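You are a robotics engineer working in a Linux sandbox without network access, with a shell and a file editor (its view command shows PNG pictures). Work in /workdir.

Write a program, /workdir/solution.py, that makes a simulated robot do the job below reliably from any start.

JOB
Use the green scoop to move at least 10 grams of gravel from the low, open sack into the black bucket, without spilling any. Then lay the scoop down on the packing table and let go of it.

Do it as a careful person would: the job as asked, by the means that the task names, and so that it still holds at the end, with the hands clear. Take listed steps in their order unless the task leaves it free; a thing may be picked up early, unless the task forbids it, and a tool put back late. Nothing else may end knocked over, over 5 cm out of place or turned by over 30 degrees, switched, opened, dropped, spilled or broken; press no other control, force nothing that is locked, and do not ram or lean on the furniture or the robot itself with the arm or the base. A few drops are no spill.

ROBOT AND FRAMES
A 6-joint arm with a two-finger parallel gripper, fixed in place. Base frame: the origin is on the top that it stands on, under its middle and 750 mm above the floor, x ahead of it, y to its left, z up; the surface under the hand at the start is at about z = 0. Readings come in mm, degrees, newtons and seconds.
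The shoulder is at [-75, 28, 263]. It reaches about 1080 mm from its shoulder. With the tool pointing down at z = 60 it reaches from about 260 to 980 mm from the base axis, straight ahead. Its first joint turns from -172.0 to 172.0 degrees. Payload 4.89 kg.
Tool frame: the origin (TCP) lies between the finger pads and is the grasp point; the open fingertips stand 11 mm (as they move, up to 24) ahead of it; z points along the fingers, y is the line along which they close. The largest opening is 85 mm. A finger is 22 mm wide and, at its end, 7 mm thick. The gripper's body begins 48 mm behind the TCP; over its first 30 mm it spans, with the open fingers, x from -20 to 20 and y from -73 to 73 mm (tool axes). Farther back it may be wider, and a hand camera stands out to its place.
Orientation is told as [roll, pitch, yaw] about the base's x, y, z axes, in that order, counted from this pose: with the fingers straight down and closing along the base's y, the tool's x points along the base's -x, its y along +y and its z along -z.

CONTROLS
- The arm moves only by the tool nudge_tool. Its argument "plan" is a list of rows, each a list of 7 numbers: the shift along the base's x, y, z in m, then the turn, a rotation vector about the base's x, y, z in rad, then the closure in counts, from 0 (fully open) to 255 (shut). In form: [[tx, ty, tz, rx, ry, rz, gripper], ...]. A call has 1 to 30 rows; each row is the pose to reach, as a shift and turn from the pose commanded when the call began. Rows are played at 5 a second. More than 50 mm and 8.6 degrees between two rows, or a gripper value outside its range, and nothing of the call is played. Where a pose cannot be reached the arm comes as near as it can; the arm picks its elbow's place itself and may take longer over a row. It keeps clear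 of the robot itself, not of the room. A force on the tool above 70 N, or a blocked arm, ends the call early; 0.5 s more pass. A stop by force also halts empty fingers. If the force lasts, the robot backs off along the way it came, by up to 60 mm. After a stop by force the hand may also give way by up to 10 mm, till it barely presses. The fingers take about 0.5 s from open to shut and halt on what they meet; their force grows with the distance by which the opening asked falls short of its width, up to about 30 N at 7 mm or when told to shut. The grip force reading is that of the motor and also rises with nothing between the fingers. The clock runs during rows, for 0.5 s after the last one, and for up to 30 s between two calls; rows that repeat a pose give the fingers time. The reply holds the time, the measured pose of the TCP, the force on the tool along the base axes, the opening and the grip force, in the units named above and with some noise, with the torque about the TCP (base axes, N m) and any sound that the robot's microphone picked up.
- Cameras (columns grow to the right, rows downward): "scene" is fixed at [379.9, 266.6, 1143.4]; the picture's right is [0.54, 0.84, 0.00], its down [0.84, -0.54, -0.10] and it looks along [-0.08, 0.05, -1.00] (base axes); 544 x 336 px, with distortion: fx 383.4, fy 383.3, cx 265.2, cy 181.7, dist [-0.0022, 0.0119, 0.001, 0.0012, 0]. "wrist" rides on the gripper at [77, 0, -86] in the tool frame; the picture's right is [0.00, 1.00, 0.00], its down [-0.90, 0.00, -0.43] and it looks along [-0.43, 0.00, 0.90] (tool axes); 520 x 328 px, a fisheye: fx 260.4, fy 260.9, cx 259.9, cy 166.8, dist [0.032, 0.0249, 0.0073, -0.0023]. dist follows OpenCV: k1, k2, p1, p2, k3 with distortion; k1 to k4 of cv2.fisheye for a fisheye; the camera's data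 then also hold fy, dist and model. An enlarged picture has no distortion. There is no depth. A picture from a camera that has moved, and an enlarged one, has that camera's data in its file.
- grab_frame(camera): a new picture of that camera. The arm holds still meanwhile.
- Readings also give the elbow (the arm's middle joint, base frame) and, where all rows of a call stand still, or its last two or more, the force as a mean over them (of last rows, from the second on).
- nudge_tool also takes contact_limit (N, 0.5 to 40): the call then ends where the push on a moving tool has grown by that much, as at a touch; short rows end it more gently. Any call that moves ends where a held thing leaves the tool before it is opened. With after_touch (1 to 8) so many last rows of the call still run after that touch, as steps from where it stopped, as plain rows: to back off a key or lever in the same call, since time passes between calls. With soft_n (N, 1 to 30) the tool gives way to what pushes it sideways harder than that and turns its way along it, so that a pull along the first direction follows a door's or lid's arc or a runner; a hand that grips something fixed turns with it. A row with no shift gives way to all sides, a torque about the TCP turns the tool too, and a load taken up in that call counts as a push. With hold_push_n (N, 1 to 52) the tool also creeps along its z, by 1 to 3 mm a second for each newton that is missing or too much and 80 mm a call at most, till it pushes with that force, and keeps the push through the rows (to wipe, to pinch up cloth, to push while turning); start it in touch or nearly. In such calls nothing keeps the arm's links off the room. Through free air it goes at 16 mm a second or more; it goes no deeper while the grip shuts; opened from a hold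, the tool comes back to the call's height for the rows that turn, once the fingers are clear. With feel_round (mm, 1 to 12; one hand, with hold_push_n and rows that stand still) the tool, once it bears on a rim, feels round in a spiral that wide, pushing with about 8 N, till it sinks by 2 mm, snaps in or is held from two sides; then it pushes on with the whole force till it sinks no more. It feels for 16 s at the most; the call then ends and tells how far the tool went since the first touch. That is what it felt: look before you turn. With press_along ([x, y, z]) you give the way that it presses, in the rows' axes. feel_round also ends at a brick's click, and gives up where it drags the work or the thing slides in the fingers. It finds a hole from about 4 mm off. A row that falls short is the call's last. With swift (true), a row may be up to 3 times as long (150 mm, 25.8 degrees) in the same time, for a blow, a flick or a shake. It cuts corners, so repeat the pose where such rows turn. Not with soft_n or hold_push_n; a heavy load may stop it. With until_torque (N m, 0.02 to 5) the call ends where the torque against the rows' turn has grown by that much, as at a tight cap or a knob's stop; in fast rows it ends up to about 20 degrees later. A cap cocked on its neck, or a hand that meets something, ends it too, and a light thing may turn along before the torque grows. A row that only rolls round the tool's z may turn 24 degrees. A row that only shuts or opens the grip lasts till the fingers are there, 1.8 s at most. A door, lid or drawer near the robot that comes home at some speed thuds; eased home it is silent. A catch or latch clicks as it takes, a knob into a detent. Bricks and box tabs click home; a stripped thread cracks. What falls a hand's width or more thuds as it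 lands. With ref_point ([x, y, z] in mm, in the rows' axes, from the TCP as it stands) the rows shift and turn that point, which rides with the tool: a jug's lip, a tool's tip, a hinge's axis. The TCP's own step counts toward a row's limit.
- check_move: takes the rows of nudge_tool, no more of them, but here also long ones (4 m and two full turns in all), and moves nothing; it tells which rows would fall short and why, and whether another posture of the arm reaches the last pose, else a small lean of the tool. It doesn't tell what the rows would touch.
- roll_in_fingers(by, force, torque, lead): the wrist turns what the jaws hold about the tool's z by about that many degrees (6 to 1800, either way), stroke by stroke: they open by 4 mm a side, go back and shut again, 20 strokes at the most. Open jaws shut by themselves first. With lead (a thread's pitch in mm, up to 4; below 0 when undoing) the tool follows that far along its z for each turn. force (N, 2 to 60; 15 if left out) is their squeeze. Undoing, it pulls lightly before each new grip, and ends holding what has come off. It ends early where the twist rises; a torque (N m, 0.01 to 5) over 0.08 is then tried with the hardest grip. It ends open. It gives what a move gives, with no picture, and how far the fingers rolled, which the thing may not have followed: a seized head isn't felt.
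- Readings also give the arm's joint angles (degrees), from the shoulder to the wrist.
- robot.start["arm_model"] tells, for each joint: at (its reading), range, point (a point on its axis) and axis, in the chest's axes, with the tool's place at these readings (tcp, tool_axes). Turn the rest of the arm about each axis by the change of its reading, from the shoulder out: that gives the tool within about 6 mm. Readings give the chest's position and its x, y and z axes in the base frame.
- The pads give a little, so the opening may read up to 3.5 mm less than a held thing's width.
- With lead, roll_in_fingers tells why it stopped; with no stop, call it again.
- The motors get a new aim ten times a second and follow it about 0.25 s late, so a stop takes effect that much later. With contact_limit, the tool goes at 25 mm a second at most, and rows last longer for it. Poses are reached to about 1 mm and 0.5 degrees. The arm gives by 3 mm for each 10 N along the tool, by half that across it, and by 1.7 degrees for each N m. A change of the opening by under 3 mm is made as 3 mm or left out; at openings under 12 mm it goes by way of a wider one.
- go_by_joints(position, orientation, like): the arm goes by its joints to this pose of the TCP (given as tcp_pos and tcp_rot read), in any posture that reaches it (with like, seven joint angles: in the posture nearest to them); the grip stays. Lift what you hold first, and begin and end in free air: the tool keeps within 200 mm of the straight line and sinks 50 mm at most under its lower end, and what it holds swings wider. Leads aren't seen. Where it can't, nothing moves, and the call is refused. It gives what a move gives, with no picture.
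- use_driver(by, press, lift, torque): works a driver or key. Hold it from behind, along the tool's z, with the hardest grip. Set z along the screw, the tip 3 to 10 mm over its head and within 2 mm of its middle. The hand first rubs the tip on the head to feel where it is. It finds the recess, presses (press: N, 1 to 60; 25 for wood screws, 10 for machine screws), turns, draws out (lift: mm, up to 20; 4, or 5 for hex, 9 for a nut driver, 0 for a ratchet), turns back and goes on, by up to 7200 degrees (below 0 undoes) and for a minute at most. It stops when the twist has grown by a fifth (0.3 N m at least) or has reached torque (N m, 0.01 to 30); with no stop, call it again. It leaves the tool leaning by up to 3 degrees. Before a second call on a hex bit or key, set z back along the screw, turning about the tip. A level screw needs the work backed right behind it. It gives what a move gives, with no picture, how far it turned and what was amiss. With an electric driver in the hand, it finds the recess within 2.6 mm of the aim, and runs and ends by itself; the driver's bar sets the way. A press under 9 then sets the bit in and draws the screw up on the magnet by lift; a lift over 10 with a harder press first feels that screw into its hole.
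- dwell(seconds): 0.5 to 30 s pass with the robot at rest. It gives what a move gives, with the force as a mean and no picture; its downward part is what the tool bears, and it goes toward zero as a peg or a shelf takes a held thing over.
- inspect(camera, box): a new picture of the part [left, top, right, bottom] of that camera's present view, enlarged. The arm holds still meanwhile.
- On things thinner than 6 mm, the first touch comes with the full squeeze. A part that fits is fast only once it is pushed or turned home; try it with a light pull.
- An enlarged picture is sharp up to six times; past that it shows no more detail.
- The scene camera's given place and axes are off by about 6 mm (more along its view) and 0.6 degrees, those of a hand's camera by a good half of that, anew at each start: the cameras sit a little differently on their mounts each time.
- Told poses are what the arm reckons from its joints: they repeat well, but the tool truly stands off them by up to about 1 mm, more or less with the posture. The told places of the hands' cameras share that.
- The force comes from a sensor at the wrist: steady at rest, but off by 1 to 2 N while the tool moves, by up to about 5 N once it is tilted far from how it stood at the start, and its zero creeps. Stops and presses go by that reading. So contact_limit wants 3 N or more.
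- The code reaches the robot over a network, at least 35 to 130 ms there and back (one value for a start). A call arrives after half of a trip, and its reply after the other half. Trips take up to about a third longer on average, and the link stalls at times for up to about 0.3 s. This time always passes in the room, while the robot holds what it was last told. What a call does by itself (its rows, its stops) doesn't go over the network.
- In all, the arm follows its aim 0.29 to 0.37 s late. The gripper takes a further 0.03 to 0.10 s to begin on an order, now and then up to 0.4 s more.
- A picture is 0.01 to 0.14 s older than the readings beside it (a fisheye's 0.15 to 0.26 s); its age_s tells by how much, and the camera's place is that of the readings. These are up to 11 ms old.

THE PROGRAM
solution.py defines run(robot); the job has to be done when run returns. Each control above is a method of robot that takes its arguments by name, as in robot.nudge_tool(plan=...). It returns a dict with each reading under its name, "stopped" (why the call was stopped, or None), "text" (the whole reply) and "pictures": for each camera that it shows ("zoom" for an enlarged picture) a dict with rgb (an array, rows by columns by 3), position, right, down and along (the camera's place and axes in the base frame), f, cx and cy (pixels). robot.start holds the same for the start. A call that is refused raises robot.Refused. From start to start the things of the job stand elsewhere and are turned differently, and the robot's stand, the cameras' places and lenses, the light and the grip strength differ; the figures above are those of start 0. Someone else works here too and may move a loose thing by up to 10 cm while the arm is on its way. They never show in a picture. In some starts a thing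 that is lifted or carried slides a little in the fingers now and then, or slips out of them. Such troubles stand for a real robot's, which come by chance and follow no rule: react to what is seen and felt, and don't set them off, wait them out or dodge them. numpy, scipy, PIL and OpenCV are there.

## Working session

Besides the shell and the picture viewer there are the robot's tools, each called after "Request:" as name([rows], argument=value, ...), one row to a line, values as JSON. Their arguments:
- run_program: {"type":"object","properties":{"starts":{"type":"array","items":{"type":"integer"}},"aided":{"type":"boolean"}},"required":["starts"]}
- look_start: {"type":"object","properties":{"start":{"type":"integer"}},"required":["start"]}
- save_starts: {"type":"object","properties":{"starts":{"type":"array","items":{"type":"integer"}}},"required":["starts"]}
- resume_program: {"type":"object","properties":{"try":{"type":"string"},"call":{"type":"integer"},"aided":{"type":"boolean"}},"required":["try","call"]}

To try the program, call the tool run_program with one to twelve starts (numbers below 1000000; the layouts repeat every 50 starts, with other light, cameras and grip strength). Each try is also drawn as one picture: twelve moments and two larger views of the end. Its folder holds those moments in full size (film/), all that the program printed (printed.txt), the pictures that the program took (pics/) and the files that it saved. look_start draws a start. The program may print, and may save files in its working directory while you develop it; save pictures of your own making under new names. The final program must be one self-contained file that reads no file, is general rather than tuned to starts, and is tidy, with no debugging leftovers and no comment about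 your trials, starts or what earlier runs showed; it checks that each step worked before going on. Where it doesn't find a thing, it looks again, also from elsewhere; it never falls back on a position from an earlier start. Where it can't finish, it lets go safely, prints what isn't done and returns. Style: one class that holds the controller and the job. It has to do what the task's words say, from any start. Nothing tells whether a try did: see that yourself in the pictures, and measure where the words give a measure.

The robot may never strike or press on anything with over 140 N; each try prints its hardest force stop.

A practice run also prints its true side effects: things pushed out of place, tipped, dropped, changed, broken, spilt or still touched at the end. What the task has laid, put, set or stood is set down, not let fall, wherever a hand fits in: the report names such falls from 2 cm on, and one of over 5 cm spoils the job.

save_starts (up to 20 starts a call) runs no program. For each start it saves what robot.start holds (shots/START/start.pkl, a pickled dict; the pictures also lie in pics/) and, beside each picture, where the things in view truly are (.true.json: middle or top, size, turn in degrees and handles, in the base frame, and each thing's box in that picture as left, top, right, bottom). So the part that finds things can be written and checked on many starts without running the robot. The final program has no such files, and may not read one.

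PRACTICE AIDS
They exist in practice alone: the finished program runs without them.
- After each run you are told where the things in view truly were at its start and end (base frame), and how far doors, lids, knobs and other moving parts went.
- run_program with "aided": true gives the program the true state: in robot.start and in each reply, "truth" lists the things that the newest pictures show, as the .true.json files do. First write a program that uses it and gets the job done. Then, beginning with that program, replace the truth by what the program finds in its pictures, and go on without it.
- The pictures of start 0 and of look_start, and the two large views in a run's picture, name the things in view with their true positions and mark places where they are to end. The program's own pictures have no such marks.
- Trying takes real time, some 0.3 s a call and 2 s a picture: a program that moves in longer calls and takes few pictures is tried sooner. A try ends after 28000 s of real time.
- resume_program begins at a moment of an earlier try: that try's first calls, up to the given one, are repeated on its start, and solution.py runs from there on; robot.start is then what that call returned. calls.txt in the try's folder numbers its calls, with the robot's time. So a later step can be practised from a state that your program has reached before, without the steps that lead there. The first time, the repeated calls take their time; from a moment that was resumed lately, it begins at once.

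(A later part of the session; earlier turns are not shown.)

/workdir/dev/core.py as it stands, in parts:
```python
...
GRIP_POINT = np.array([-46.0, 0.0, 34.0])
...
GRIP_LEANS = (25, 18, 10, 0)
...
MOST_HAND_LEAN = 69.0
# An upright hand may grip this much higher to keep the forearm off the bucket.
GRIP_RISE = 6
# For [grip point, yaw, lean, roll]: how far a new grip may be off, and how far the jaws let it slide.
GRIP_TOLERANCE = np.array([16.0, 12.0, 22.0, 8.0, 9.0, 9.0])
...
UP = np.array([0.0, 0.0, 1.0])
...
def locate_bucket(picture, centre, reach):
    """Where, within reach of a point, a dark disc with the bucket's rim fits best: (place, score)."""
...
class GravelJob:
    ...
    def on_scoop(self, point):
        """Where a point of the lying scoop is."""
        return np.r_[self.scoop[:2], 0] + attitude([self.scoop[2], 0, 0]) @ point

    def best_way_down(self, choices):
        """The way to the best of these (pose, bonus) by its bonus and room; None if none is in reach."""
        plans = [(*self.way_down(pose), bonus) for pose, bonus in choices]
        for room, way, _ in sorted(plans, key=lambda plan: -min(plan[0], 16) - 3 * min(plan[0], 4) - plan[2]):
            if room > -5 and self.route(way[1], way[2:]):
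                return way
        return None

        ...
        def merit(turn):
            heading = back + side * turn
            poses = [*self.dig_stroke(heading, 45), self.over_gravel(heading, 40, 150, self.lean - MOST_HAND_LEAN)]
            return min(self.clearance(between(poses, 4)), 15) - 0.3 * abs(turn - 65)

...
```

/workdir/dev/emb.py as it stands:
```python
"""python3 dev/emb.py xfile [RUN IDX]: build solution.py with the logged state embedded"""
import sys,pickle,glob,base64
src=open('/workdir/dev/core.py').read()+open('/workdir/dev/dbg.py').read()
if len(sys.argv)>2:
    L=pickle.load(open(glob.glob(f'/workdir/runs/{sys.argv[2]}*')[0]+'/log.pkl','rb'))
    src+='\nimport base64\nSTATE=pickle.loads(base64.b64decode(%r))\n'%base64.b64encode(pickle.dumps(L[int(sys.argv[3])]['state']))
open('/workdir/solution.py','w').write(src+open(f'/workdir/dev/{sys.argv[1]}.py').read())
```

```bash
cd /workdir && cat dev/core.py | sed -n 420,820p
```

```text
    glint = blur(grey - ground, 3)
    tops = (glint == cv2.dilate(glint, np.ones((15, 15), np.uint8))) & (glint > 0.2)
    return STONE_GRAMS * (tops & seen & (np.linalg.norm(grid[..., :2] - bucket[:2], axis=2) < 92)).sum()


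# ---------------------------------------------------------------------------- the job

class GravelJob:
    """The arm's controller and the steps of the job."""

    def __init__(self, robot):
        self.robot = robot
        self.reading = robot.start
        self.position, self.rotation = tool_pose(robot.start)
        self.closure = OPEN
        self.read_arm_model()
        wrist = robot.start["pictures"]["wrist"]
        self.camera_turn = camera_axes(wrist) @ self.rotation
        self.camera_place = self.rotation.T @ (wrist["position"] - self.position)
        self.grip_point = None      # the TCP in the scoop's frame, while the scoop is held
        self.lean = 0.0             # how far the hand leans back from the held scoop's upright
        self.held_fit = self.fit_bias = None
        self.scoop = self.bucket = self.sack = None
        self.load = 0.0             # grams seen in the scoop
        self.delivered = 0.0        # grams seen in the bucket
        self.laid_down = False
        self.load_lost = False

    # ------------------------------------------------------------------ arm model

    def read_arm_model(self):
        model = self.robot.start["arm_model"]
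        points = np.array(model["point"], float) + self.robot.start["chest position"]
        axes = np.array(model["axis"], float)
        self.base = points[0]
        side = axes[1]
        forward = np.cross(side, UP)
        in_plane = (points - self.base) @ np.array([forward, UP]).T
        self.upper_arm = np.linalg.norm(in_plane[3] - in_plane[1])
        self.forearm = np.linalg.norm(in_plane[4] - in_plane[3])
        self.wrist_link = abs((points[6] - points[5]) @ axes[5])
        self.shoulder_offset = (points[1] - self.base) @ side
        self.side_offset = (points[6] - self.base) @ side
        tcp = np.array(model["tcp"], float) + self.robot.start["chest position"]
        self.hand_length = (tcp - points[5]) @ axes[6]
        self.joint_range = np.delete(np.array(model["range"], float), 2, axis=0)

    def solve_arm(self, poses):
        """Joint angles (elbow up, wrist down) and spheres that cover the arm, for each pose."""
        poses = np.atleast_2d(poses)
        tool = self.tool_axes(poses)
        along = tool[:, :, 2]
        wrist = poses[:, :3] - self.hand_length * along
        reach = np.maximum(np.linalg.norm((wrist - self.base)[:, :2], axis=1), self.side_offset)
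        swing = np.radians(bearing(wrist - self.base)) - np.arcsin(self.side_offset / reach)
        forward = np.c_[np.cos(swing), np.sin(swing), np.zeros(len(swing))]
        side = np.cross(UP, forward)
        link = np.cross(along, side)
        link /= np.linalg.norm(link, axis=1, keepdims=True)
        knee = wrist - self.wrist_link * link
        out, height = ((knee - self.base) * forward).sum(1), knee[:, 2] - self.base[2]
        upper, fore = self.upper_arm, self.forearm
        bend = np.arccos(np.clip((out ** 2 + height ** 2 - upper ** 2 - fore ** 2) / (2 * upper * fore), -1, 1))
        lift = np.arctan2(out, height) - np.arctan2(fore * np.sin(bend), upper + fore * np.cos(bend))
        joints = np.degrees(np.c_[
            swing, lift, bend,
            (lift + bend + np.pi - np.arctan2((link * forward).sum(1), link[:, 2])) % (2 * np.pi) - np.pi / 2,
            np.arccos((along * side).sum(1)),
            np.arctan2((tool[:, :, 1] * link).sum(1), -(tool[:, :, 0] * link).sum(1))])
        elbow = self.base + upper * (np.sin(lift)[:, None] * forward + np.cos(lift)[:, None] * UP)
        forearm_end = knee - self.side_offset * side
        links = [wrist - d * link for d in (50, 100, 135)] + [knee - d * side for d in (50, 90, 130, 165)]
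        links += [forearm_end + share * (elbow - forearm_end) for share in (-0.06, 0.15, 0.3, 0.5)]
        centres = np.concatenate([poses[:, None, :3] + HAND_SPHERES[:, :3] @ tool.transpose(0, 2, 1),
                                  np.stack(links, 1)], 1)
        return joints, centres, np.r_[HAND_SPHERES[:, 3], np.full(len(links), 47.0)]

    def body_room(self, poses):
        """Roughly how much nearer to the base each pose may lie before the arm meets the robot itself."""
        joints, centres, _ = self.solve_arm(poses)
        upper_arm = attitude(joints[:, :3] * [1, 1, 0])
        hand = (centres[:, :len(HAND_SPHERES)] - self.base) @ upper_arm
        hand_gap = np.hypot(hand[..., 0], hand[..., 1] - self.shoulder_offset) - HAND_SPHERES[:, 3]
        return np.minimum.reduce([hand_gap.min(1) - 85, 7 * (MOST_BEND - joints[:, 2]),
                                  7 * (joints[:, 1] - np.interp(joints[:, 0], *LEAST_LIFT))])

    def bucket_gap(self, points):
        """Distance from the bucket, taken as solid and with its bail hanging at any side."""
        radius = np.linalg.norm(points[..., :2] - self.bucket[:2], axis=-1)
        z = points[..., 2]
        body = np.hypot(np.maximum(radius - 82 - 0.1 * z, 0), np.maximum(z - BUCKET_HEIGHT, 0))
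        rim = np.hypot(np.maximum(radius - BUCKET_RADIUS - 15, 0), np.maximum(np.abs(z - 191) - 20, 0))
        return np.minimum(body, rim)

    def in_sack_frame(self, points):
        """Points relative to the middle of the gravel, x towards the wall behind the sack."""
        return (points - self.sack["centre"]) @ attitude([self.sack["back"], 0, 0])

    def sack_gap(self, points, skirt):
        """Distance from the sack, which bulges by the skirt beyond its mouth."""
        local = self.in_sack_frame(points)
        beyond = np.concatenate([np.abs(local[..., :2]) - self.sack["half"] - skirt, local[..., 2:] - 20], -1)
        return np.linalg.norm(np.maximum(beyond, 0), axis=-1)

    def clearance(self, poses, body_slack=0.0):
        """The least room that the arm has in these poses; very low if a joint can't follow."""
        joints, centres, radii = self.solve_arm(poses)
        spare = np.minimum(joints - self.joint_range[:, 0], self.joint_range[:, 1] - joints).min(0)
        jumps = np.abs(np.diff(joints, axis=0)) > 90
        if (spare < [3, 3, 8, 3, 12, 2]).any() or joints[:, 4].min() < 15 or jumps.any():
            return -1000.0
        wall = 50 - self.in_sack_frame(centres)[..., 0]
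        gaps = np.minimum.reduce([self.bucket_gap(centres), self.sack_gap(centres, 30), wall]) - radii
        return min(gaps.min(), self.body_room(poses).min() + body_slack)

    def scoop_clearance(self, poses):
        """The least room between the held scoop and the bucket or the sack in these poses."""
        if self.grip_point is None:
            return np.inf
        poses = np.atleast_2d(poses)
        points = poses[:, None, :3] + (SCOOP_POINTS - self.grip_point) @ attitude(poses[:, 3:]).transpose(0, 2, 1)
        return min(self.bucket_gap(points).min(), self.sack_gap(points, 60).min())

    # ------------------------------------------------------------------ moving

    def tool_axes(self, poses):
        return attitude(poses[..., 3:] - [0, self.lean, 0]) @ HAND_DOWN

    def unwound(self, pose):
        """The pose with its heading counted the way the wrist has to wind to get there."""
        joints = self.solve_arm(pose)[0][0]
        pose = np.array(pose, float)
        pose[3] += 360 * np.round((joints[0] + 180 - joints[5] - pose[3]) / 360)
        return pose

    def pose(self):
        heading, roll, pitch = Rotation.from_matrix(self.rotation @ HAND_DOWN).as_euler("ZXY", degrees=True)
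        return self.unwound(np.r_[self.position, heading, pitch + self.lean, roll])

    def lip_pose(self, lip, heading, pitch, roll=0.0):
        """The pose that puts the held scoop's lip at this point."""
        return np.r_[lip + attitude([heading, pitch, roll]) @ (self.grip_point - LIP), heading, pitch, roll]

    def scoop_height(self):
        """How far the underside of the held scoop's middle is above the table."""
        return (self.position - attitude(self.pose()[3:]) @ self.grip_point)[2]

    def scoop_in_view(self):
        """The held scoop's axes and origin in the base frame, as the wrist camera has them."""
        turn = self.rotation @ HAND_DOWN @ attitude(self.held_fit[3:])
        return turn, self.position - turn @ self.held_fit[:3]

    def rows(self, poses):
        """The plan for these poses; its turns go on counting past half a turn."""
        turns = Rotation.from_matrix(self.tool_axes(poses) @ self.rotation.T).as_rotvec()
        for before, turn in zip(turns, turns[1:]):
            if np.linalg.norm(turn - before) > np.pi:
                turn *= 1 - 2 * np.pi / np.linalg.norm(turn)
        return np.c_[(poses[:, :3] - self.position) / 1000, turns, np.full(len(poses), self.closure)].tolist()

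    def play(self, poses, **options):
        """One call of the arm. Returns why it ended early, or None."""
        self.reading = self.robot.nudge_tool(plan=self.rows(poses), **options)
        trouble = self.reading["stopped"] or ("out of reach" if "out of reach" in self.reading["text"] else None)
        if trouble:
            self.position, self.rotation = tool_pose(self.reading)
        else:
            self.position, self.rotation = poses[-1, :3], self.tool_axes(poses[-1])
        if self.grip_point is not None and not self.holding():
            self.scoop, self.grip_point, self.lean = None, None, 0.0
            self.forfeit_load()
            raise RuntimeError("the scoop has left the fingers")
        return trouble

    def forfeit_load(self):
        """Note that whatever was in the scoop has not gone into the bucket."""
        self.load_lost |= self.load >= STONE_GRAMS
        self.load = 0.0

    def follow(self, waypoints, speed, **options):
        """Go through the waypoints, easing in and out. Returns why it ended early, or None."""
        path = np.array([self.pose()] + [self.unwound(pose) for pose in waypoints])
        steps = np.diff(path, axis=0)
        cost = np.maximum(np.linalg.norm(steps[:, :3], axis=1) / speed[0],
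                          (np.hypot(steps[:, 3], steps[:, 4]) + np.abs(steps[:, 5])) / speed[1])
        clock = np.r_[0, np.cumsum(cost + 1e-6)]
        calls = int(np.ceil(clock[-1] / 26))
        count = int(np.ceil(clock[-1] / calls)) + 2
        pace = np.minimum(np.minimum(np.arange(1, count + 1), np.arange(count, 0, -1)), 3)
        shares = np.r_[np.cumsum(pace) / pace.sum(), 1.0]
        for call in range(calls):
            times = (call + shares) * clock[-1] / calls
            trouble = self.play(np.array([np.interp(times, clock, column) for column in path.T]).T, **options)
            if trouble:
                return trouble
        return None

    def move(self, waypoints, speed):
        trouble = self.follow(waypoints, speed)
        if trouble:
            raise RuntimeError(f"a move ended early ({trouble})")

    def eased(self, poses, room=28.0):
        """The nearest poses that keep the arm off the robot's body and the wrist off its end stops."""
        poses = np.array(poses, float)
        outward = direction(np.minimum(bearing(poses[:, :3] - self.base), 80))
        for _ in range(10):
            poses[:, :3] += 0.7 * np.clip(room - self.body_room(poses), 0, 60)[:, None] * outward
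        joints = self.solve_arm(poses)[0]
        twist = joints[:, 5] + 360 * np.round((joints[:, 0] + 180 - poses[:, 3] - joints[:, 5]) / 360)
        poses[:, 3] += twist - np.clip(twist, -168, 168)
        return poses

    def aloft(self, poses, room=28.0):
        """The poses raised so that the hand passes over everything, and the scoop too, should it tip."""
        poses = np.array(poses, float)
        poses[:, 2] = np.maximum(poses[:, 2], CARRY_HEIGHT)
        if self.grip_point is not None:
            tipped = attitude(poses[:, 3:] + [0, max(SEATED_LEAN - self.lean, 0), 0])
            lowest = (tipped[:, 2] @ (SCOOP_POINTS - self.grip_point).T).min(1)
            poses[:, 2] = np.maximum(poses[:, 2], CLEAR_HEIGHT - lowest)
        return self.eased(poses, room)

    def route(self, goal, onward=()):
        """A high way to the goal such that the robot can follow it and the onward poses, or None."""
        for room in (28, 80):
            ends = self.aloft([self.pose(), self.unwound(goal)], room)
            way = [*self.aloft(np.linspace(*ends, 16), room), goal]
            # A rotation vector of nearly a full turn has no steady axis, so the check stops before that.
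            rows = takewhile(lambda row: np.linalg.norm(row[3:6]) < 5.3, self.rows(np.array([*way, *onward])))
            if "short" not in self.robot.check_move(plan=list(rows))["text"]:
                return way
        return None

    def travel(self, goals, speed):
        """Go to the first of these goals that is in reach; False if none is."""
        for goal in np.atleast_2d(goals):
            way = self.route(goal)
            if way is not None:
                self.move(way, speed)
                return True
        return False

    def go(self, goals, speed):
        if not self.travel(goals, speed):
            raise RuntimeError("a pose is out of reach")

    def way_down(self, pose):
        """The room on, and the poses of, a way down to a low pose, wide of the bucket's rim."""
        away = direction(bearing(pose[:3] - self.bucket))
        best = None
        for berth in (0, 20, 40):
            way = np.tile(self.unwound(pose), (5, 1))
            way[:, :3] += np.outer([130, 130, 60, 25, 0], UP) + np.outer([1, 1, 0.6, 0, 0], berth * away)
            way[:3] = [*self.aloft(way[:1]), *self.eased(way[1:3], 50)]
            room = min(self.clearance(between(way, 5)), self.scoop_clearance(between(way[:3], 8)))
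            if best is None or min(room, 25) > min(best[0], 25) + 2:
                best = (room, way)
        return best

    def rise(self):
        """Lift the hand, and what it holds, above everything on the table."""
        here = self.pose()
        self.move(self.way_down(here)[1][-2::-1] if here[2] < 170 else self.aloft([here]), STEADY)

    def set_fingers(self, closure):
        self.closure = closure
        self.play(np.tile(self.pose(), (4, 1)))

    def holding(self):
        return HANDLE_OPENINGS[0] < self.reading["opening"] < HANDLE_OPENINGS[1]

    # ------------------------------------------------------------------ looking

    def look(self, camera):
        """A new picture; with the scoop in hand, what it and the fingers hide is marked."""
        picture = dict(self.robot.grab_frame(camera=camera)["pictures"][camera])
        if camera == "wrist" and self.grip_point is not None:
            hidden = cv2.dilate(scoop_silhouette(picture, *self.scoop_in_view()), np.ones((13, 13), np.uint8))
            tips, left, right = project(picture, self.position + FINGER_CORNERS @ self.rotation.T).astype(int)
            hidden[tips[1]:, left[0]:right[0]] = 1
            hidden[left[1]:] = 1
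            picture["hidden"] = hidden
        return picture

    def view_pose(self, target, height, angles, pixel_angles=(0, -8)):
        """The pose at this height and attitude that shows the target so far right and down."""
        tool = self.tool_axes(np.r_[0, 0, 0, angles])
        sight = tool @ self.camera_turn.T @ np.r_[np.tan(np.radians(pixel_angles)), 1]
        offset = tool @ self.camera_place
        eye = target + sight * (height + offset[2] - target[2]) / sight[2]
        return np.r_[eye - offset, angles]

    def find_bucket(self, picture, least_score=0.4, slack=35.0):
        """Update the bucket's place, if it is off by more than the slack; False if it isn't seen."""
        centre, reach = (self.base, WORK_RADIUS) if self.bucket is None else (self.bucket, FARTHEST_SHIFT)
        place, score = locate_bucket(picture, centre, reach)
        if score < least_score:
            return False
        if self.bucket is None or np.linalg.norm(place - self.bucket) > slack:
            self.bucket = place
        return True

    def watch_bucket(self, picture):
        """Notice if the bucket has been moved: in this picture, or else in the scene camera's."""
        if not self.find_bucket(picture):
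            self.find_bucket(self.look("scene"))

    def find_scoop(self, picture, guess=None):
        """Take the lying scoop's place from the picture, near the guess if there is one; False if it isn't seen."""
        centre, reach, least_overlap = (self.base, WORK_RADIUS, 0.55) if guess is None else (guess, 220, 0.7)
        place, overlap = find_lying_scoop(picture, centre, reach)
        self.scoop = place if overlap >= least_overlap else None
        return self.scoop is not None

    def view_from_above(self, target, height):
        """Bring the empty hand's camera over a point; False if it can't get there."""
        return self.travel([self.view_pose(target, height, [bearing(self.base - target), pitch, 0])
                            for pitch in (-20, -35, 0)], FAST)

    def inspect_bucket(self):
        """Measure the bucket from straight above; False if it is not there."""
        for _ in range(3):
            guess = self.bucket
            if not (self.view_from_above(guess, LOOK_HEIGHT + 20) and self.find_bucket(self.look("wrist"), 0.25, 0)):
                break
            if np.linalg.norm(self.bucket - guess) < 45:
                return True
        self.bucket = None
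        return False

    def inspect_sack(self, guess):
        """Measure the sack's mouth from two places in front of it; None if it is not there."""
        heading = bearing(self.base - guess)
        pose = self.view_pose(guess, LOOK_HEIGHT - 20, [heading, 10, 0])
        pictures = []
        for shift in (-40, 40):
            if not self.travel(pose + np.r_[shift * direction(heading + 90), 0, 0, 0], FAST):
                return None
            pictures.append(self.look("wrist"))
        return measure_mouth(pictures, guess, self.base)

    def inspect_scoop(self, guess):
        """Measure the lying scoop from straight above; False if it is not there."""
        if not self.view_from_above(np.r_[guess[:2], 20], LOOK_HEIGHT - 50):
            return False
        picture = self.look("wrist")
        self.watch_bucket(picture)
        return self.find_scoop(picture, guess)

    def lookouts(self):
        """Where to look from: here first, then from places on an arc round the base."""
        yield
        first = bearing(self.position - self.base)
        for swing in (45, -45, 90, -90, 0):
            azimuth = np.clip(first + swing, -30, 115)
            if self.travel(np.r_[raised(self.base + 450 * direction(azimuth), 450), azimuth + 180, -10, 0], FAST):
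                yield

    def survey(self):
        """Find the sack and the bucket."""
        tried = []
        for _ in self.lookouts():
            pictures = [self.look("scene"), self.look("wrist")]
            if not any(self.find_bucket(picture, 0.3) and self.inspect_bucket() for picture in pictures):
                continue
            found = [candidate for picture in pictures for candidate in gravel_candidates(picture)]
            for _, guess in sorted(found, key=lambda candidate: -candidate[0]):
                if np.linalg.norm(guess - self.bucket) < 650 and all(np.linalg.norm(guess - t) > 40 for t in tried):
                    tried.append(guess)
                    self.sack = self.inspect_sack(guess)
                    if self.sack is not None:
                        return
        raise RuntimeError("the sack or the bucket was not found")

    def search_scoop(self):
        """Find the scoop and stop where the wrist camera shows it well."""
        for _ in self.lookouts():
            for camera in ("scene", "wrist"):
                if self.find_scoop(self.look(camera)) and self.inspect_scoop(self.scoop):
                    return
        raise RuntimeError("the scoop was not found lying on the table")

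    # ------------------------------------------------------------------ taking the scoop

    def on_scoop(self, point):
        """Where a point of the lying scoop is."""
        return np.r_[self.scoop[:2], 0] + attitude([self.scoop[2], 0, 0]) @ point

    def best_way_down(self, choices):
        """The way to the best of these (pose, bonus) by its bonus and room; None if none is in reach."""
        plans = [(*self.way_down(pose), bonus) for pose, bonus in choices]
        for room, way, _ in sorted(plans, key=lambda plan: -min(plan[0], 16) - 3 * min(plan[0], 4) - plan[2]):
            if room > -5 and self.route(way[1], way[2:]):
                return way
        return None

    def plan_grip(self):
        """The way down to the handle, with the hand leaning back so that it sees the bowl."""
        grips = [(lean, 0) for lean in GRIP_LEANS] + [(0, GRIP_RISE)]
        return self.best_way_down([(np.r_[self.on_scoop(GRIP_POINT + rise * UP), self.scoop[2] + skew, -lean, 0],
```

```bash
cd /workdir && cat dev/core.py | sed -n 820,1224p
```

```text
        return self.best_way_down([(np.r_[self.on_scoop(GRIP_POINT + rise * UP), self.scoop[2] + skew, -lean, 0],
                                    0.3 * lean - abs(skew) - 1.5 * rise)
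                                   for lean, rise in grips for skew in (0, -4, 4, -8, 8)])

    def slide_into_open(self):
        """Pinch a wall of the bowl and slide the scoop away from the base and the bucket."""
        way = self.best_way_down([(np.r_[self.on_scoop(WALL_POINT * [1, side, 1]), self.scoop[2] + turn, pitch, 0],
                                   -0.2 * abs(pitch))
                                  for side in (1, -1) for turn in (0, 180) for pitch in (0, 20, -20, 35, -35)])
        if way is None:
            raise RuntimeError("the scoop is out of reach")
        goal = max(self.resting_places(), key=lambda place: min(np.linalg.norm(place[:2] - self.bucket[:2]),
                                                                np.linalg.norm(place[:2] - self.base[:2]) - 200))
        shift = goal[:2] - self.scoop[:2]
        shift *= 120 / max(np.linalg.norm(shift), 120)
        self.closure, self.scoop = HALF_OPEN, None
        self.go(way[1], FAST)
        if not self.follow(way[2:], GENTLE, contact_limit=12):
            self.set_fingers(SHUT)
            self.follow([way[-1] + np.r_[shift, 0, 0, 0, 0]], GENTLE, contact_limit=12)

    def approach_handle(self, way):
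        """Come down to the handle, looking again on the way; False if the scoop has moved."""
        self.closure = HALF_OPEN
        self.go(way[1], FAST)
        for stage, slack in ((2, 22), (3, 12), (4, 12)):
            before = self.scoop
            if not self.find_scoop(self.look("wrist"), before):
                return False
            shift, turn = self.scoop[:2] - before[:2], wrapped(self.scoop[2] - before[2])
            if np.linalg.norm(shift) > slack or abs(turn) > 5:
                return False
            way[:, :2] += shift + GRIP_POINT[0] * (direction(self.scoop[2]) - direction(before[2]))[:2]
            if self.follow([way[stage]], GENTLE, **({"contact_limit": 12} if stage > 2 else {})):
                return False
        return True

    def fit_held_scoop(self, picture, guess, usual, play):
        """How the scoop sits in the hand, as [grip point, yaw, lean, roll], and how well that fits."""
        blobs = green_blobs(picture, least_width=9)
        lines = edge_lines(picture, blobs[0], notches(filled(picture, blobs[0]))) if blobs else []
        if len(lines) < 60:
            return guess, 0.0

        def gaps(fit):
            turn = self.camera_turn @ HAND_DOWN @ attitude(fit[3:])
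            return picture["f"] * outline_gaps(lines, turn, -self.camera_turn @ self.camera_place - turn @ fit[:3])

        fit = fit_outline(lambda fit: np.r_[gaps(fit), (fit - usual) / [20, 3, 10, 2, 50, 2]],
                          np.clip(guess, usual - 0.9 * play, usual + 0.9 * play), (usual - play, usual + play))
        return fit, np.mean(np.abs(gaps(fit)) < 2)

    def close_on_handle(self):
        """Grip, and note the view of the scoop while it still lies flat; False if it sits badly."""
        self.set_fingers(SHUT)
        planned = np.r_[GRIP_POINT[:2], self.position[2], 0, -self.pose()[4], 0]
        self.held_fit, quality = self.fit_held_scoop(self.look("wrist"), planned, planned, 2 * GRIP_TOLERANCE)
        self.fit_bias = self.held_fit - planned
        if not self.holding() or quality < 0.5 or (np.abs(self.fit_bias) > GRIP_TOLERANCE).any():
            return False
        self.grip_point, self.lean, self.laid_down = planned[:3], planned[4], False
        return True

    def let_go(self):
        """Open the fingers and lift the hand clear."""
        self.grip_point, self.lean = None, 0.0
        self.set_fingers(HALF_OPEN)
        self.rise()

    def grip_worn(self):
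        """Whether the scoop has slid so far in the fingers that it should be gripped anew before digging."""
        return self.grip_point[0] < -72 or self.grip_point[2] > 47 or self.lean > MOST_HAND_LEAN - 3

    def dangling(self):
        """Whether the handle has slid past the palm, so that the scoop can't be held level."""
        return self.grip_point[0] < -92 or self.lean > 88

    def track_scoop(self):
        """Look how the scoop sits in the fingers now. Returns the picture."""
        picture = self.look("wrist")
        usual = np.r_[GRIP_POINT, 0, 35, 0] + self.fit_bias
        fit, quality = self.fit_held_scoop(picture, self.held_fit, usual, GRIP_PLAY)
        if quality < 0.5:
            return picture
        self.held_fit = fit
        was_dangling = self.dangling()
        x, _, z, _, lean, _ = fit - self.fit_bias
        grip_point = np.array([x, 0.0, z])
        slid = attitude([0, lean, 0]) @ (LIP - grip_point) - attitude([0, self.lean, 0]) @ (LIP - self.grip_point)
        if np.linalg.norm(slid) > 5:
            self.grip_point, self.lean = grip_point, lean
        if self.dangling() and not was_dangling:
            self.forfeit_load()
            raise RuntimeError("the scoop has slid to the end of its handle")
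        return picture

    def take_scoop(self):
        for _ in range(6):
            if self.scoop is None:
                self.search_scoop()
            way = self.plan_grip()
            if way is None:
                self.slide_into_open()
            elif self.approach_handle(way) and self.close_on_handle():
                way = self.way_down(self.pose())[1]
                self.move(way[3:1:-1], GENTLE)
                self.move(way[1::-1], STEADY)
                self.track_scoop()
                return
            self.let_go()
        self.scoop = None
        raise RuntimeError("the scoop could not be gripped")

    # ------------------------------------------------------------------ digging

    def over_gravel(self, heading, ahead, height, pitch):
        """The pose with the lip so far past the middle of the gravel and so high above it."""
        return self.lip_pose(self.sack["centre"] + ahead * direction(heading) + height * UP, heading, pitch)

    def dig_stroke(self, heading, depth):
        """Poses above the gravel, plunged in along the bowl's floor, and with the handle seated."""
        pitch = np.clip(self.lean + 15, 25, 42)
        run_in = min((depth + 12) / np.tan(np.radians(pitch)), 100)
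        above = self.over_gravel(heading, -75, 12, pitch)
        plunged = self.over_gravel(heading, run_in - 75, -depth, pitch)
        seated = plunged + np.r_[15 * direction(heading), 0, min(self.lean - SEATED_LEAN, 0), 0]
        return np.array([raised(above, above[2] + 50), above, plunged, seated])

    def dig_heading(self):
        """Dig along the mouth, away from the base, turned so that the hand keeps off the wall."""
        back = self.sack["back"]
        side = np.sign((self.sack["centre"] - self.base) @ direction(back + 90))

        def merit(turn):
            heading = back + side * turn
            poses = [*self.dig_stroke(heading, 45), self.over_gravel(heading, 40, 150, self.lean - MOST_HAND_LEAN)]
            return min(self.clearance(between(poses, 4)), 15) - 0.3 * abs(turn - 65)

        return back + side * max(range(50, 90, 5), key=merit)

    def gravel_in_place(self, picture):
        """Whether the picture shows gravel where the sack's mouth is taken to be."""
        grid = level_grid(self.sack["centre"], 170, 2.0, self.sack["centre"][2])
        inside = np.linalg.norm(self.in_sack_frame(grid)[..., :2] / self.sack["half"], axis=2) < 0.8
        seen = cv2.erode(rectify(picture, grid)[1].astype(np.uint8), np.ones((7, 7), np.uint8)) > 0
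        grain = graininess(picture, grid, 2.0)[inside & seen]
        return grain.size > 300 and np.mean(grain > 0.045) > 0.7

    def dig(self, heading, depth):
        """One stroke: plunge in, turn the hand until the handle is seated, and lift the load out."""
        self.move(self.dig_stroke(heading, depth)[:1], GENTLE)
        self.track_scoop()
        _, above, plunged, seated = self.dig_stroke(heading, depth)
        self.move([above], GENTLE)
        if self.follow([plunged], CREEP, contact_limit=25):
            seated[:3] += self.position - plunged[:3]
        self.follow([seated], CREEP, contact_limit=20)
        for ahead, height, pitch in ((50, 5 - depth, 34), (55, 5, 26), (45, 55, 18)):
            self.track_scoop()
            self.follow([self.over_gravel(heading, ahead, height, pitch)], CREEP, contact_limit=20)
        self.track_scoop()

    def sight_sack(self):
        """Look at the sack past the side of the empty scoop; False if it is no longer there."""
        heading = self.dig_heading()
        across = 30 * np.sign(wrapped(heading - self.sack["back"]))
        self.go([self.view_pose(self.sack["centre"], CARRY_HEIGHT + 20 + 2 * pitch, [heading, pitch, 0], (across, -3))
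                 for pitch in max(self.lean - 25, 0) + np.array([0, 15, 30])], FAST)
        picture = self.track_scoop()
        self.find_bucket(picture)
        return self.gravel_in_place(picture)

    def measure_load(self):
        self.load = grams_in_bowl(self.track_scoop(), *self.scoop_in_view())

    def fill_scoop(self):
        """Dig until the scoop holds enough or its grip is worn; False if the sack is no longer there."""
        if not self.sight_sack():
            return False
        if self.grip_worn():
            return True
        heading = self.dig_heading()
        self.go(self.over_gravel(heading, 20, 165, 0), STEADY)
        for depth in (44, 50, 54, 58):
            self.dig(heading, depth)
            # Nose up above the sack, so that whatever lies loose on the edges falls here.
            nose_up = max(self.lean - MOST_HAND_LEAN, -12)
            self.move([self.over_gravel(heading, 35, 150, nose_up),
                       self.over_gravel(heading, 20, 165, max(nose_up, 0))], GENTLE)
            self.measure_load()
            if self.grip_worn() or (self.load >= AIMED_GRAMS and self.lean > SEATED_LEAN - 17):
                return True
        if self.load < STONE_GRAMS:
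            raise RuntimeError("no gravel could be dug up")
        return True

    # ------------------------------------------------------------------ pouring

    def pour_poses(self, heading, roll):
        """The pouring path; the roll, which sets in as the scoop tips, spares the wrist's last joint."""
        return np.array([self.lip_pose(np.r_[self.bucket[:2], height] + ahead * direction(heading),
                                       heading, pitch, roll * np.clip(pitch / 60 - 1, 0, 1))
                         for ahead, height, pitch in POUR_PATH])

    def plan_pour(self):
        """The heading and roll at which the arm can tip the scoop out, with the least turn from here."""
        start = self.pose()[3]
        plans = [(heading, roll) for heading in start + np.arange(-180, 180, 6) for roll in (0, 12, -12, 22, -22)]
        plans.sort(key=lambda plan: abs(self.unwound(self.pour_poses(*plan)[0])[3] - start) + 2 * abs(plan[1]))
        for body_slack, spare in ((0, 6), (25, 6), (50, 3), (100, 0)):
            for heading, roll in plans:
                variants = [self.pour_poses(heading + swing * spare, roll) + [0, 0, 0, 0, more * spare, 0]
                            for swing, more in ((0, 0), (-1, 0.7), (1, 0.7))]
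                if (all(self.clearance(between(poses, 4), body_slack) > 15 for poses in variants)
                        and all(self.route(poses[0], poses[1:]) for poses in variants)):
                    return heading, roll
        raise RuntimeError("the arm cannot tip the scoop over the bucket")

    def sight_bucket(self, heading):
        """Measure the bucket anew, with the scoop held level beside it."""
        views = [self.view_pose(self.bucket, CARRY_HEIGHT + 40, [heading, 0, 0], (across, 0)) for across in (-32, 32)]
        for view in sorted(views, key=lambda view: np.linalg.norm(view[:3] - self.sack["centre"])):
            if self.clearance(view) > 0:
                self.travel(view, GENTLE)
            if self.find_bucket(self.track_scoop(), 0.25, 20) or self.find_bucket(self.look("scene")):
                return
        raise RuntimeError("the bucket is no longer to be seen")

    def hover_over_bucket(self):
        """Bring the load over the bucket as it stands now; returns the heading and roll to pour at."""
        confirmed = False
        for _ in range(4):
            heading, roll = self.plan_pour()
            level = self.pour_poses(heading, roll)[0]
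            self.go(level, GENTLE)
            self.track_scoop()
            self.move(self.pour_poses(heading, roll)[1:2], GENTLE)
            # The scoop hides most of the bucket from here, so a doubt is settled from the side.
            place, score = locate_bucket(self.track_scoop(), self.bucket, FARTHEST_SHIFT)
            if confirmed or (score > 0.15 and np.linalg.norm(place - self.bucket) < 30):
                return heading, roll
            self.move([level], GENTLE)
            expected = self.bucket
            self.sight_bucket(heading)
            confirmed = self.bucket is expected
        raise RuntimeError("the bucket was not found below the scoop")

    def pour(self):
        """Tip the scoop with its lip inside the bucket, once more if gravel is still seen in it."""
        heading, roll = self.hover_over_bucket()
        for _ in range(2):
            self.move(self.pour_poses(heading, roll)[2:4], GENTLE)
            self.track_scoop()
            poses = self.pour_poses(heading, roll)
            self.move(poses[4:], GENTLE)
            self.play(np.array([raised(poses[-1], poses[-1, 2] + lift) for lift in [0, 0, 14, 14] * 2 + [0] * 3]))
            self.move(poses[-2:1:-1], STEADY)
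            if grams_in_bowl(self.track_scoop(), *self.scoop_in_view()) < STONE_GRAMS:
                break
        self.load = 0.0
        return heading

    def check_bucket(self, heading):
        """Look into the bucket past the side of the scoop, and count what lies in it."""
        bottom = np.r_[self.bucket[:2], 8.0]
        views = [self.view_pose(bottom, LOOK_HEIGHT, [heading + swing, self.lean - 25, roll], (roll, -5))
                 for swing in (0, 30, -30) for roll in (35, -35)]
        views.sort(key=lambda view: -min(self.clearance(between([self.pose(), view], 6)), 60))
        self.go(views, STEADY)
        picture = self.look("wrist")
        corners = project(picture, level_grid(bottom, 100, 100, 8.0)).reshape(-1, 2)
        size = np.array(picture["rgb"].shape[1::-1])
        box = np.r_[np.maximum(corners.min(0), 0), np.minimum(corners.max(0), size)].astype(int).tolist()
        self.delivered = grams_in_bucket(self.robot.inspect(camera="wrist", box=box)["pictures"]["zoom"], self.bucket)

    # ------------------------------------------------------------------ laying the scoop down

    def lowering_arc(self, place, hand_pitch, pitches):
        """Poses that keep the lip on the table and draw it back while the scoop turns flat in the fingers."""
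        heading = place[2]
        lip = np.r_[place[:2], 0] + attitude([heading, 0, 0]) @ LIP
        arc = np.array([self.lip_pose(lip + 0.008 * pitch ** 2 * direction(heading), heading, pitch)
                        for pitch in pitches])
        arc[:, 4] = hand_pitch + self.lean
        return arc

    def resting_places(self):
        """Places on the open table before the sack, the lip towards it, nearest to where the scoop lay first."""
        back, width = self.sack["back"], 0.6 * self.sack["half"][1]
        places = [np.r_[(self.sack["centre"] + attitude([back, 0, 0]) @ [-distance, side * width, 0])[:2],
                        back - side * turn]
                  for turn, distance, side in product((0, 20), (400, 450, 500), np.linspace(-1, 1, 5))]
        return sorted(places, key=lambda place: (place[2] != back, np.linalg.norm(place[:2] - self.scoop[:2])))

    def plan_rest(self):
        """A place for the scoop and the way down to it, so that it has to turn little in the fingers."""
        leans = GRIP_LEANS[2:] if self.dangling() else (SEATED_LEAN, *GRIP_LEANS)
        for least_room, lean, place in product((22, 10, 2), leans, self.resting_places()):
            pitch = max(self.lean - lean, 4)
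            arc = self.lowering_arc(place, pitch - self.lean, np.linspace(pitch, 0, 5))
            if min(self.clearance(arc), self.scoop_clearance([arc[0], np.r_[arc[-1, :4], 0, 0]])) > least_room:
                room, way = self.way_down(raised(arc[0], arc[0, 2] + 5))
                if room > least_room and self.route(way[0], [*way[1:], *arc]):
                    return place, way
        raise RuntimeError("there is no free place for the scoop")

    def lay_down(self):
        """Set the lip on the table, let the scoop turn flat, let go, and see that it lies there."""
        self.track_scoop()
        for _ in range(3):
            place, way = self.plan_rest()
            self.go(way[0], FAST)
            bucket, lean = self.bucket, self.lean
            self.watch_bucket(self.track_scoop())
            if self.bucket is bucket and abs(self.lean - lean) < 8:
                break
        self.move(way[1:3], STEADY)
        hand_pitch = way[0, 4] - self.lean
        self.track_scoop()
        for least in (12, 0, 0):
            pitch = self.pose()[4]
            if abs(pitch) < 5 and abs(self.scoop_height()) < 5:
                break
            arc = self.lowering_arc(place, hand_pitch, np.linspace(max(pitch, 0), least if pitch > 18 else 0, 5))
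            self.follow(arc, CREEP, contact_limit=12)
            self.track_scoop()
        if self.scoop_height() > 18:
            raise RuntimeError("the scoop did not come to rest on the table")
        self.forfeit_load()
        self.let_go()
        if not self.inspect_scoop(place):
            self.search_scoop()
        self.laid_down = True

    # ------------------------------------------------------------------ the whole job

    def work(self):
        """Do whatever is still to be done."""
        for _ in range(14):
            if self.delivered >= WANTED_GRAMS + 2 * STONE_GRAMS:
                break
            if self.sack is None:
                self.survey()
            if self.grip_point is None:
                self.take_scoop()
            elif self.load >= STONE_GRAMS:
                self.check_bucket(self.pour())
            elif self.grip_worn():
                self.lay_down()
            elif not self.fill_scoop():
                self.lay_down()
                self.sack = None
        if not self.laid_down:
            if self.grip_point is None:
                self.take_scoop()
            self.lay_down()

    def start_afresh(self):
        """After trouble, have the scoop looked for and gripped anew, unless it carries a load."""
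        if self.grip_point is None:
            self.scoop = None
            return
        self.measure_load()
        if self.load < STONE_GRAMS:
            self.lay_down()

    def release_safely(self):
        """The last resort: lower the scoop where it lay, until it bears on something, and let go."""
        low = np.r_[self.on_scoop(GRIP_POINT), self.scoop[2], self.lean, 0]
        way = self.way_down(low)[1]
        if not self.travel(way[0], STEADY):
            way = [raised(self.pose(), low[2])]
        self.follow(way, GENTLE, contact_limit=12)
        self.forfeit_load()
        self.let_go()
        self.laid_down = self.inspect_scoop(self.scoop)

    def attempt(self, step):
        """Try a step from a safe height; False if it ran into trouble."""
        try:
            self.rise()
            step()
        except (RuntimeError, ValueError, self.robot.Refused) as trouble:
            print(f"Trouble: {trouble}.")
            return False
        return True

    def run(self):
        for _ in range(8):
            if self.attempt(self.work):
                break
            self.attempt(self.start_afresh)
        for last_resort in (self.lay_down, self.release_safely):
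            if self.grip_point is not None:
                self.attempt(last_resort)
        if self.delivered < WANTED_GRAMS:
            print("Not done: less than 10 g of gravel was seen in the bucket.")
        if self.load_lost:
            print("Not done: a load did not reach the bucket and may have been spilt.")
        if not self.laid_down:
            print("Not done: the scoop was not seen lying on the table.")


def run(robot):
    GravelJob(robot).run()
```

```bash
cd /workdir && cp dev/core.py dev/core_v6.py && python3 - <<'EOF'
import re
s=open('dev/core.py').read()
old='''        place, score = locate_bucket(picture, centre, reach)
        if score < least_score:
            return False
        if self.bucket is None or np.linalg.norm(place - self.bucket) > slack:
            self.bucket = place
        return True
'''
new='''        place, score = locate_bucket(picture, centre, reach)
        if self.bucket is not None and np.linalg.norm(place - self.bucket) < slack:
            return score > least_score / 2
        if score > least_score:
            self.bucket = place
        return score > least_score
'''
assert old in s
s=s.replace(old,new)
old='''        grips = [(lean, 0) for lean in GRIP_LEANS] + [(0, GRIP_RISE)]
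        return self.best_way_down([(np.r_[self.on_scoop(GRIP_POINT + rise * UP), self.scoop[2] + skew, -lean, 0],
                                    0.3 * lean - abs(skew) - 1.5 * rise)
                                   for lean, rise in grips for skew in (0, -4, 4, -8, 8)])
'''
new='''        grips = [(lean, 0, 0.3 * lean) for lean in GRIP_LEANS] + TIGHT_GRIPS
        return self.best_way_down([(np.r_[self.on_scoop(GRIP_POINT + rise * UP), self.scoop[2] + skew, -lean, 0],
                                    bonus - abs(skew))
                                   for lean, rise, bonus in grips for skew in (0, -4, 4, -8, 8)])
'''
assert old in s
s=s.replace(old,new)
old='''# An upright hand may grip this much higher to keep the forearm off the bucket.
GRIP_RISE = 6
'''
new='''# Less good grips that may keep the forearm off the bucket: lean, rise on the handle, merit.
TIGHT_GRIPS = [(35, 0, -4), (0, 6, -9)]
'''
assert old in s
s=s.replace(old,new)
open('dev/core.py','w').write(s)
EOF
grep -n GRIP_RISE dev/*.py | grep -v core_v; cat dev/t39.py; cat dev/full.py; cat dev/dbg.py
```

```text
from t17 import *
rng=np.random.default_rng(1); bad=[]; n=0; need=0
for s in range(40):
    j=job(s); s0=j.scoop.copy()
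    for k in range(10):
        a=rng.uniform(0,360); j.scoop=s0+np.r_[rng.uniform(40,100)*direction(np.float64(a))[:2],rng.uniform(-20,20)]
        pts=SCOOP_POINTS@attitude([j.scoop[2],0,0]).T+np.r_[j.scoop[:2],0]
        if j.bucket_gap(pts).min()<8 or j.sack_gap(pts,50).min()<5 or pts[:,0].min()<-120: continue
        n+=1
        if j.plan_grip() is None:
            need+=1; p0=j.scoop.copy(); moves=[]
            j.go=lambda *a:None; j.set_fingers=lambda *a:None; j.follow=lambda w,*a,**k:moves.append(np.array(w))
            try: j.slide_into_open()
            except RuntimeError as e: bad.append(f'{s} {p0.round()} {e}'); continue
            a,b=moves[0][-1],moves[1][-1]; j.scoop=p0+np.r_[(b-a)[:2],0]
            c=j.clearance(between([a,b],8))
            if j.plan_grip() is None or c<-2: bad.append(f'{s} {p0.round()} -> {j.scoop.round()} grip {j.plan_grip() is not None} drag clr {c:.0f}')
print(n,need,len(bad)); print('\n'.join(bad))
def run(robot):
    j=Dbg(robot)
    try: j.run()
    finally:
        j.dump(); print('loads',[l.split('load ')[1].split()[0] for l in j.lines if l.startswith('DONE fill_scoop')],'digs',sum(l.startswith('DONE dig') for l in j.lines),'delivered',j.delivered)

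import pickle,time,glob,traceback
np.set_printoptions(precision=1,suppress=True,linewidth=200)
def truth(r,n='plastic scoop'):
    for t in r.get('truth',[]) or []:
        if t['name']==n: return t['centre'],t['yaw'],t['tilt']
def brief(r): return ' '.join(str(r[k]) for k in ('t','tcp_pos','tcp_rot','wrist_force','wrist_torque','opening','grasp_force'))
class Spy:
    def __init__(s,robot): s.r=robot; s.last={}
    def __getattr__(s,n):
        f=getattr(s.r,n)
        if n=='check_move':
            def g(**k):
                r=f(**k)
                if 'short' in r['text']: Dbg.lines.append('check '+r['text'][:400].replace('\n',' '))
                return r
            return g
        if n in('grab_frame','inspect'):
            def g(**k): s.last=f(**k); return s.last
            return g
        return f
class Dbg(GravelJob):
    log=[]; tag=''; lines=[]
    def __init__(s,robot): super().__init__(Spy(robot))
    def say(s,*a): s.lines.append(' '.join(str(x) for x in a))
    def note(s,pic):
        s.log.append(dict(pic=pic,truth=s.robot.last.get('truth'),reading={k:v for k,v in s.reading.items() if k not in('pictures','truth')},state={k:v for k,v in s.__dict__.items() if k not in('robot','reading')},tag=s.tag))
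        return pic
    def look(s,camera): return s.note(super().look(camera))
    def play(s,poses,**o):
        try: t=super().play(poses,**o)
        except RuntimeError: print('LOST',s.tag,s.reading['stopped'],brief(s.reading)); raise
        finally:
            if 'heard' in s.reading['text']: print('HEARD',s.tag,s.reading['t'],[l for l in s.reading['text'].split('\n') if 'heard' in l])
        if t: print('STOP',s.tag,t,brief(s.reading))
        else:
            j=s.solve_arm(poses[-1])[0][0]; e=np.abs(j-np.delete(s.reading['joint angles'],2)).max()
            if e>3: print('JOINTS',s.tag,j,s.reading['joint angles'])
        s.say('  play',s.tag,brief(s.reading),'clr',round(s.clearance(poses[-1])) if s.sack is not None else '')
        return t
    def fit_held_scoop(s,*a):
        r=super().fit_held_scoop(*a); s.quality=r[1]; return r
    def track_scoop(s):
        try: return super().track_scoop()
        finally:
            turn=attitude(s.pose()[3:]); o=s.position-turn@s.grip_point
            s.say('track',len(s.log)-1,s.tag,s.grip_point,round(s.lean,1),'q',round(s.quality,2),'lip',o+turn@LIP,'pitch',round(s.pose()[4],1),'c',o+turn@[0,0,21.5],truth(s.robot.last))
    def find_bucket(s,p,*a,**k):
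        c,h=(s.base,810) if s.bucket is None else (s.bucket,150)
        r=super().find_bucket(p,*a,**k); s.say('bucket',len(s.log)-1,r,round(float(locate_bucket(p,c,h)[1]),2),s.bucket); return r
    def find_scoop(s,p,*a):
        r=super().find_scoop(p,*a); s.say('scoop',len(s.log)-1,s.scoop,truth(s.robot.last)); return r
    def gravel_in_place(s,p):
        r=super().gravel_in_place(p); s.say('gravel',len(s.log)-1,r); return r
    def dump(s):
        pickle.dump(s.log,open('log.pkl','wb')); open('trace.txt','w').write('\n'.join(s.lines)+'\n')
    @classmethod
    def restore(c,robot,state):
        s=c.__new__(c); s.load_lost=False; s.__dict__.update(state); s.robot=Spy(robot)
        s.reading=robot.dwell(seconds=0.5); s.position,s.rotation=tool_pose(s.reading)
        return s
def _wrap(n):
    f=getattr(GravelJob,n)
    def g(s,*a,**k):
        old=s.tag; s.tag=n
        try: r=f(s,*a,**k)
        except Exception: s.say(traceback.format_exc()); raise
        finally: s.tag=old
        s.say('DONE',n,s.reading['t'],a,r,'load',round(s.load,1),'delivered',s.delivered,'lean',round(s.lean,1),'scoop',s.scoop,s.sack if n=='survey' else ''); return r
    setattr(Dbg,n,g)
for n in ('survey','take_scoop','dig','fill_scoop','sight_bucket','slide_into_open','hover_over_bucket','pour','check_bucket','lay_down'): _wrap(n)
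```

```bash
cd /workdir && (cd dev && time python3 t39.py) ; python3 dev/emb.py full; awk 'length>120' dev/core.py; ls runs | tail -20
```

```text
360 20 2
16 [126. 332.  78.] -> [102. 450.  78.] grip True drag clr -1000
18 [137. 307.  71.] -> [110. 424.  71.] grip True drag clr -1000
029_start1026
029_start1027
030_start1004
031_start1004
031_start1018
031_start1024
032_start1004
033_start1024
034_start1028
034_start1029
034_start1030
034_start1031
034_start1032
034_start1033
034_start1034
034_start1035
034_start1036
034_start1038
034_start1039
034_start1051
real	2m51.809s
user	2m51.866s
sys	0m0.056s
```

Request:
run_program(starts=[1029,1031], aided=true)

```text
start 1029: the program ran to its end; ended at 125 s after 83 calls; force stops 0; side effects: none; picture: runs/035_start1029/film.png
truly, at the start (base frame, mm): plastic scoop middle [83.0, 482.0, 21.0], turned 90.0 degrees; open gravel sack middle [566.0, 464.0, 68.0], turned -90.0 degrees; bucket middle [258.0, 326.0, 105.0], turned 90.0 degrees; packing table top top [294.0, -17.0, 0.0], turned -90.0 degrees; small glass tank middle [640.0, 113.0, 83.0], turned -90.0 degrees; small glass tank middle [628.0, 228.0, 83.0], turned -90.0 degrees; bucket handle middle [364.0, 326.0, 184.0], turned to 93.0 degrees (shut 93.0, open -93.0); sack collar middle [659.0, 464.0, 166.0], its own corners [[567.0, 616.0, 131.0], [566.0, 314.0, 131.0], [694.0, 382.0, 226.0], [692.0, 564.0, 211.0]], 18% lying open; polythene bag middle [410.0, 86.0, 35.0]; polythene bag middle [404.0, 86.0, 32.0]; sewn gravel sack middle [586.0, -169.0, 195.0], turned -97.0 degrees; polythene bag middle [406.0, 90.0, 28.0]; polythene bag pack middle [407.0, 90.0, 20.0], turned -91.0 degrees
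truly, at the end (base frame, mm): plastic scoop middle [74.0, 487.0, 21.0], turned 1.0 degrees; open gravel sack middle [566.0, 464.0, 68.0], turned -90.0 degrees; bucket middle [258.0, 326.0, 105.0], turned 90.0 degrees; packing table top top [294.0, -17.0, 0.0], turned -90.0 degrees; right near flap middle [320.0, 786.0, 200.0], turned to 0.1 degrees (shut 90.0, open 0.0); bucket handle middle [364.0, 326.0, 184.0], turned to 93.0 degrees (shut 93.0, open -93.0); right lower flap middle [366.0, 787.0, 197.0], turned to 0.0 degrees (shut 90.0, open 0.0); twisted tape scrap middle [165.0, 768.0, 3.0], turned -112.0 degrees; tape roll middle [337.0, 694.0, 46.0], turned to -0.0 degrees (shut 0.0, open 360.0); box near wall middle [319.0, 858.0, 200.0], turned to -0.0 degrees (shut 0.0, open 90.0); tape dispenser middle [319.0, 691.0, 27.0], turned -79.0 degrees
truly, parts that move: bucket handle turns from 93 (shut) to -93 (open) degrees: 93 at the start, 93 to 93 on the way, 93 at the end; right upper flap turns from 90 (shut) to 0 (open) degrees: 0.4 at the start, 0.4 to 0.4 on the way, 0.4 at the end; right lower flap turns from 90 (shut) to 0 (open) degrees: 0 at the start, 0 to 0 on the way, 0 at the end; right near flap turns from 90 (shut) to 0 (open) degrees: 0.1 at the start, 0.1 to 0.1 on the way, 0.1 at the end; tape roll turns from 0 (shut) to 360 (open) degrees: -0 at the start, -0 to -0 on the way, -0 at the end; right far flap turns from 90 (shut) to 0 (open) degrees: 0 at the start, 0 to 0 on the way, 0 at the end; box near wall turns from 0 (shut) to 90 (open) degrees: -0 at the start, -0 to -0 on the way, -0 at the end; on/off key slides from 0 (shut) to 2 (open) mm: -0 at the start, -0 to -0 on the way, -0 at the end
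loads ['38.4'] digs 1 delivered 91.5

start 1031: the program ran to its end; ended at 119 s after 82 calls; force stops 0; side effects: none; picture: runs/035_start1031/film.png
truly, at the start (base frame, mm): plastic scoop middle [69.0, 490.0, 21.0], turned -109.0 degrees; open gravel sack middle [566.0, 513.0, 68.0], turned -90.0 degrees; bucket middle [300.0, 360.0, 105.0], turned -90.0 degrees; packing table top top [294.0, 32.0, 0.0], turned -90.0 degrees; small glass tank middle [640.0, 163.0, 83.0], turned -91.0 degrees; small glass tank middle [628.0, 278.0, 83.0], turned -90.0 degrees; sewn gravel sack middle [586.0, -119.0, 195.0], turned -97.0 degrees; polythene bag middle [410.0, 136.0, 35.0]; polythene bag middle [404.0, 136.0, 32.0]; polythene bag middle [406.0, 140.0, 28.0]; polythene bag pack middle [407.0, 140.0, 20.0], turned -91.0 degrees; polythene bag pack middle [387.0, 153.0, 7.0], turned -91.0 degrees
truly, at the end (base frame, mm): plastic scoop middle [88.0, 490.0, 21.0], turned 2.0 degrees; open gravel sack middle [566.0, 513.0, 68.0], turned -90.0 degrees; bucket middle [300.0, 360.0, 105.0], turned -90.0 degrees; packing table top top [294.0, 32.0, 0.0], turned -90.0 degrees; bucket handle middle [194.0, 360.0, 184.0], turned to 93.0 degrees (shut 93.0, open -93.0); right near flap middle [320.0, 836.0, 200.0], turned to 0.1 degrees (shut 90.0, open 0.0); right lower flap middle [366.0, 837.0, 197.0], turned to 0.0 degrees (shut 90.0, open 0.0); tape roll middle [337.0, 744.0, 46.0], turned to -0.0 degrees (shut 0.0, open 360.0); tape dispenser middle [319.0, 741.0, 27.0], turned -79.0 degrees; twisted tape scrap middle [165.0, 818.0, 3.0], turned -112.0 degrees; box near wall middle [319.0, 908.0, 200.0], turned to -0.0 degrees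 (shut 0.0, open 90.0)
truly, parts that move: bucket handle turns from 93 (shut) to -93 (open) degrees: 93 at the start, 93 to 93 on the way, 93 at the end; right upper flap turns from 90 (shut) to 0 (open) degrees: 0.4 at the start, 0.4 to 0.4 on the way, 0.4 at the end; right lower flap turns from 90 (shut) to 0 (open) degrees: 0 at the start, 0 to 0 on the way, 0 at the end; right near flap turns from 90 (shut) to 0 (open) degrees: 0.1 at the start, 0.1 to 0.1 on the way, 0.1 at the end; right far flap turns from 90 (shut) to 0 (open) degrees: 0 at the start, 0 to 0 on the way, 0 at the end; tape roll turns from 0 (shut) to 360 (open) degrees: -0 at the start, -0 to -0 on the way, -0 at the end; box near wall turns from 0 (shut) to 90 (open) degrees: -0 at the start, -0 to -0 on the way, -0 at the end; on/off key slides from 0 (shut) to 2 (open) mm: -0 at the start, -0 to -0 on the way, -0 at the end
loads ['33.0'] digs 1 delivered 94.5
```

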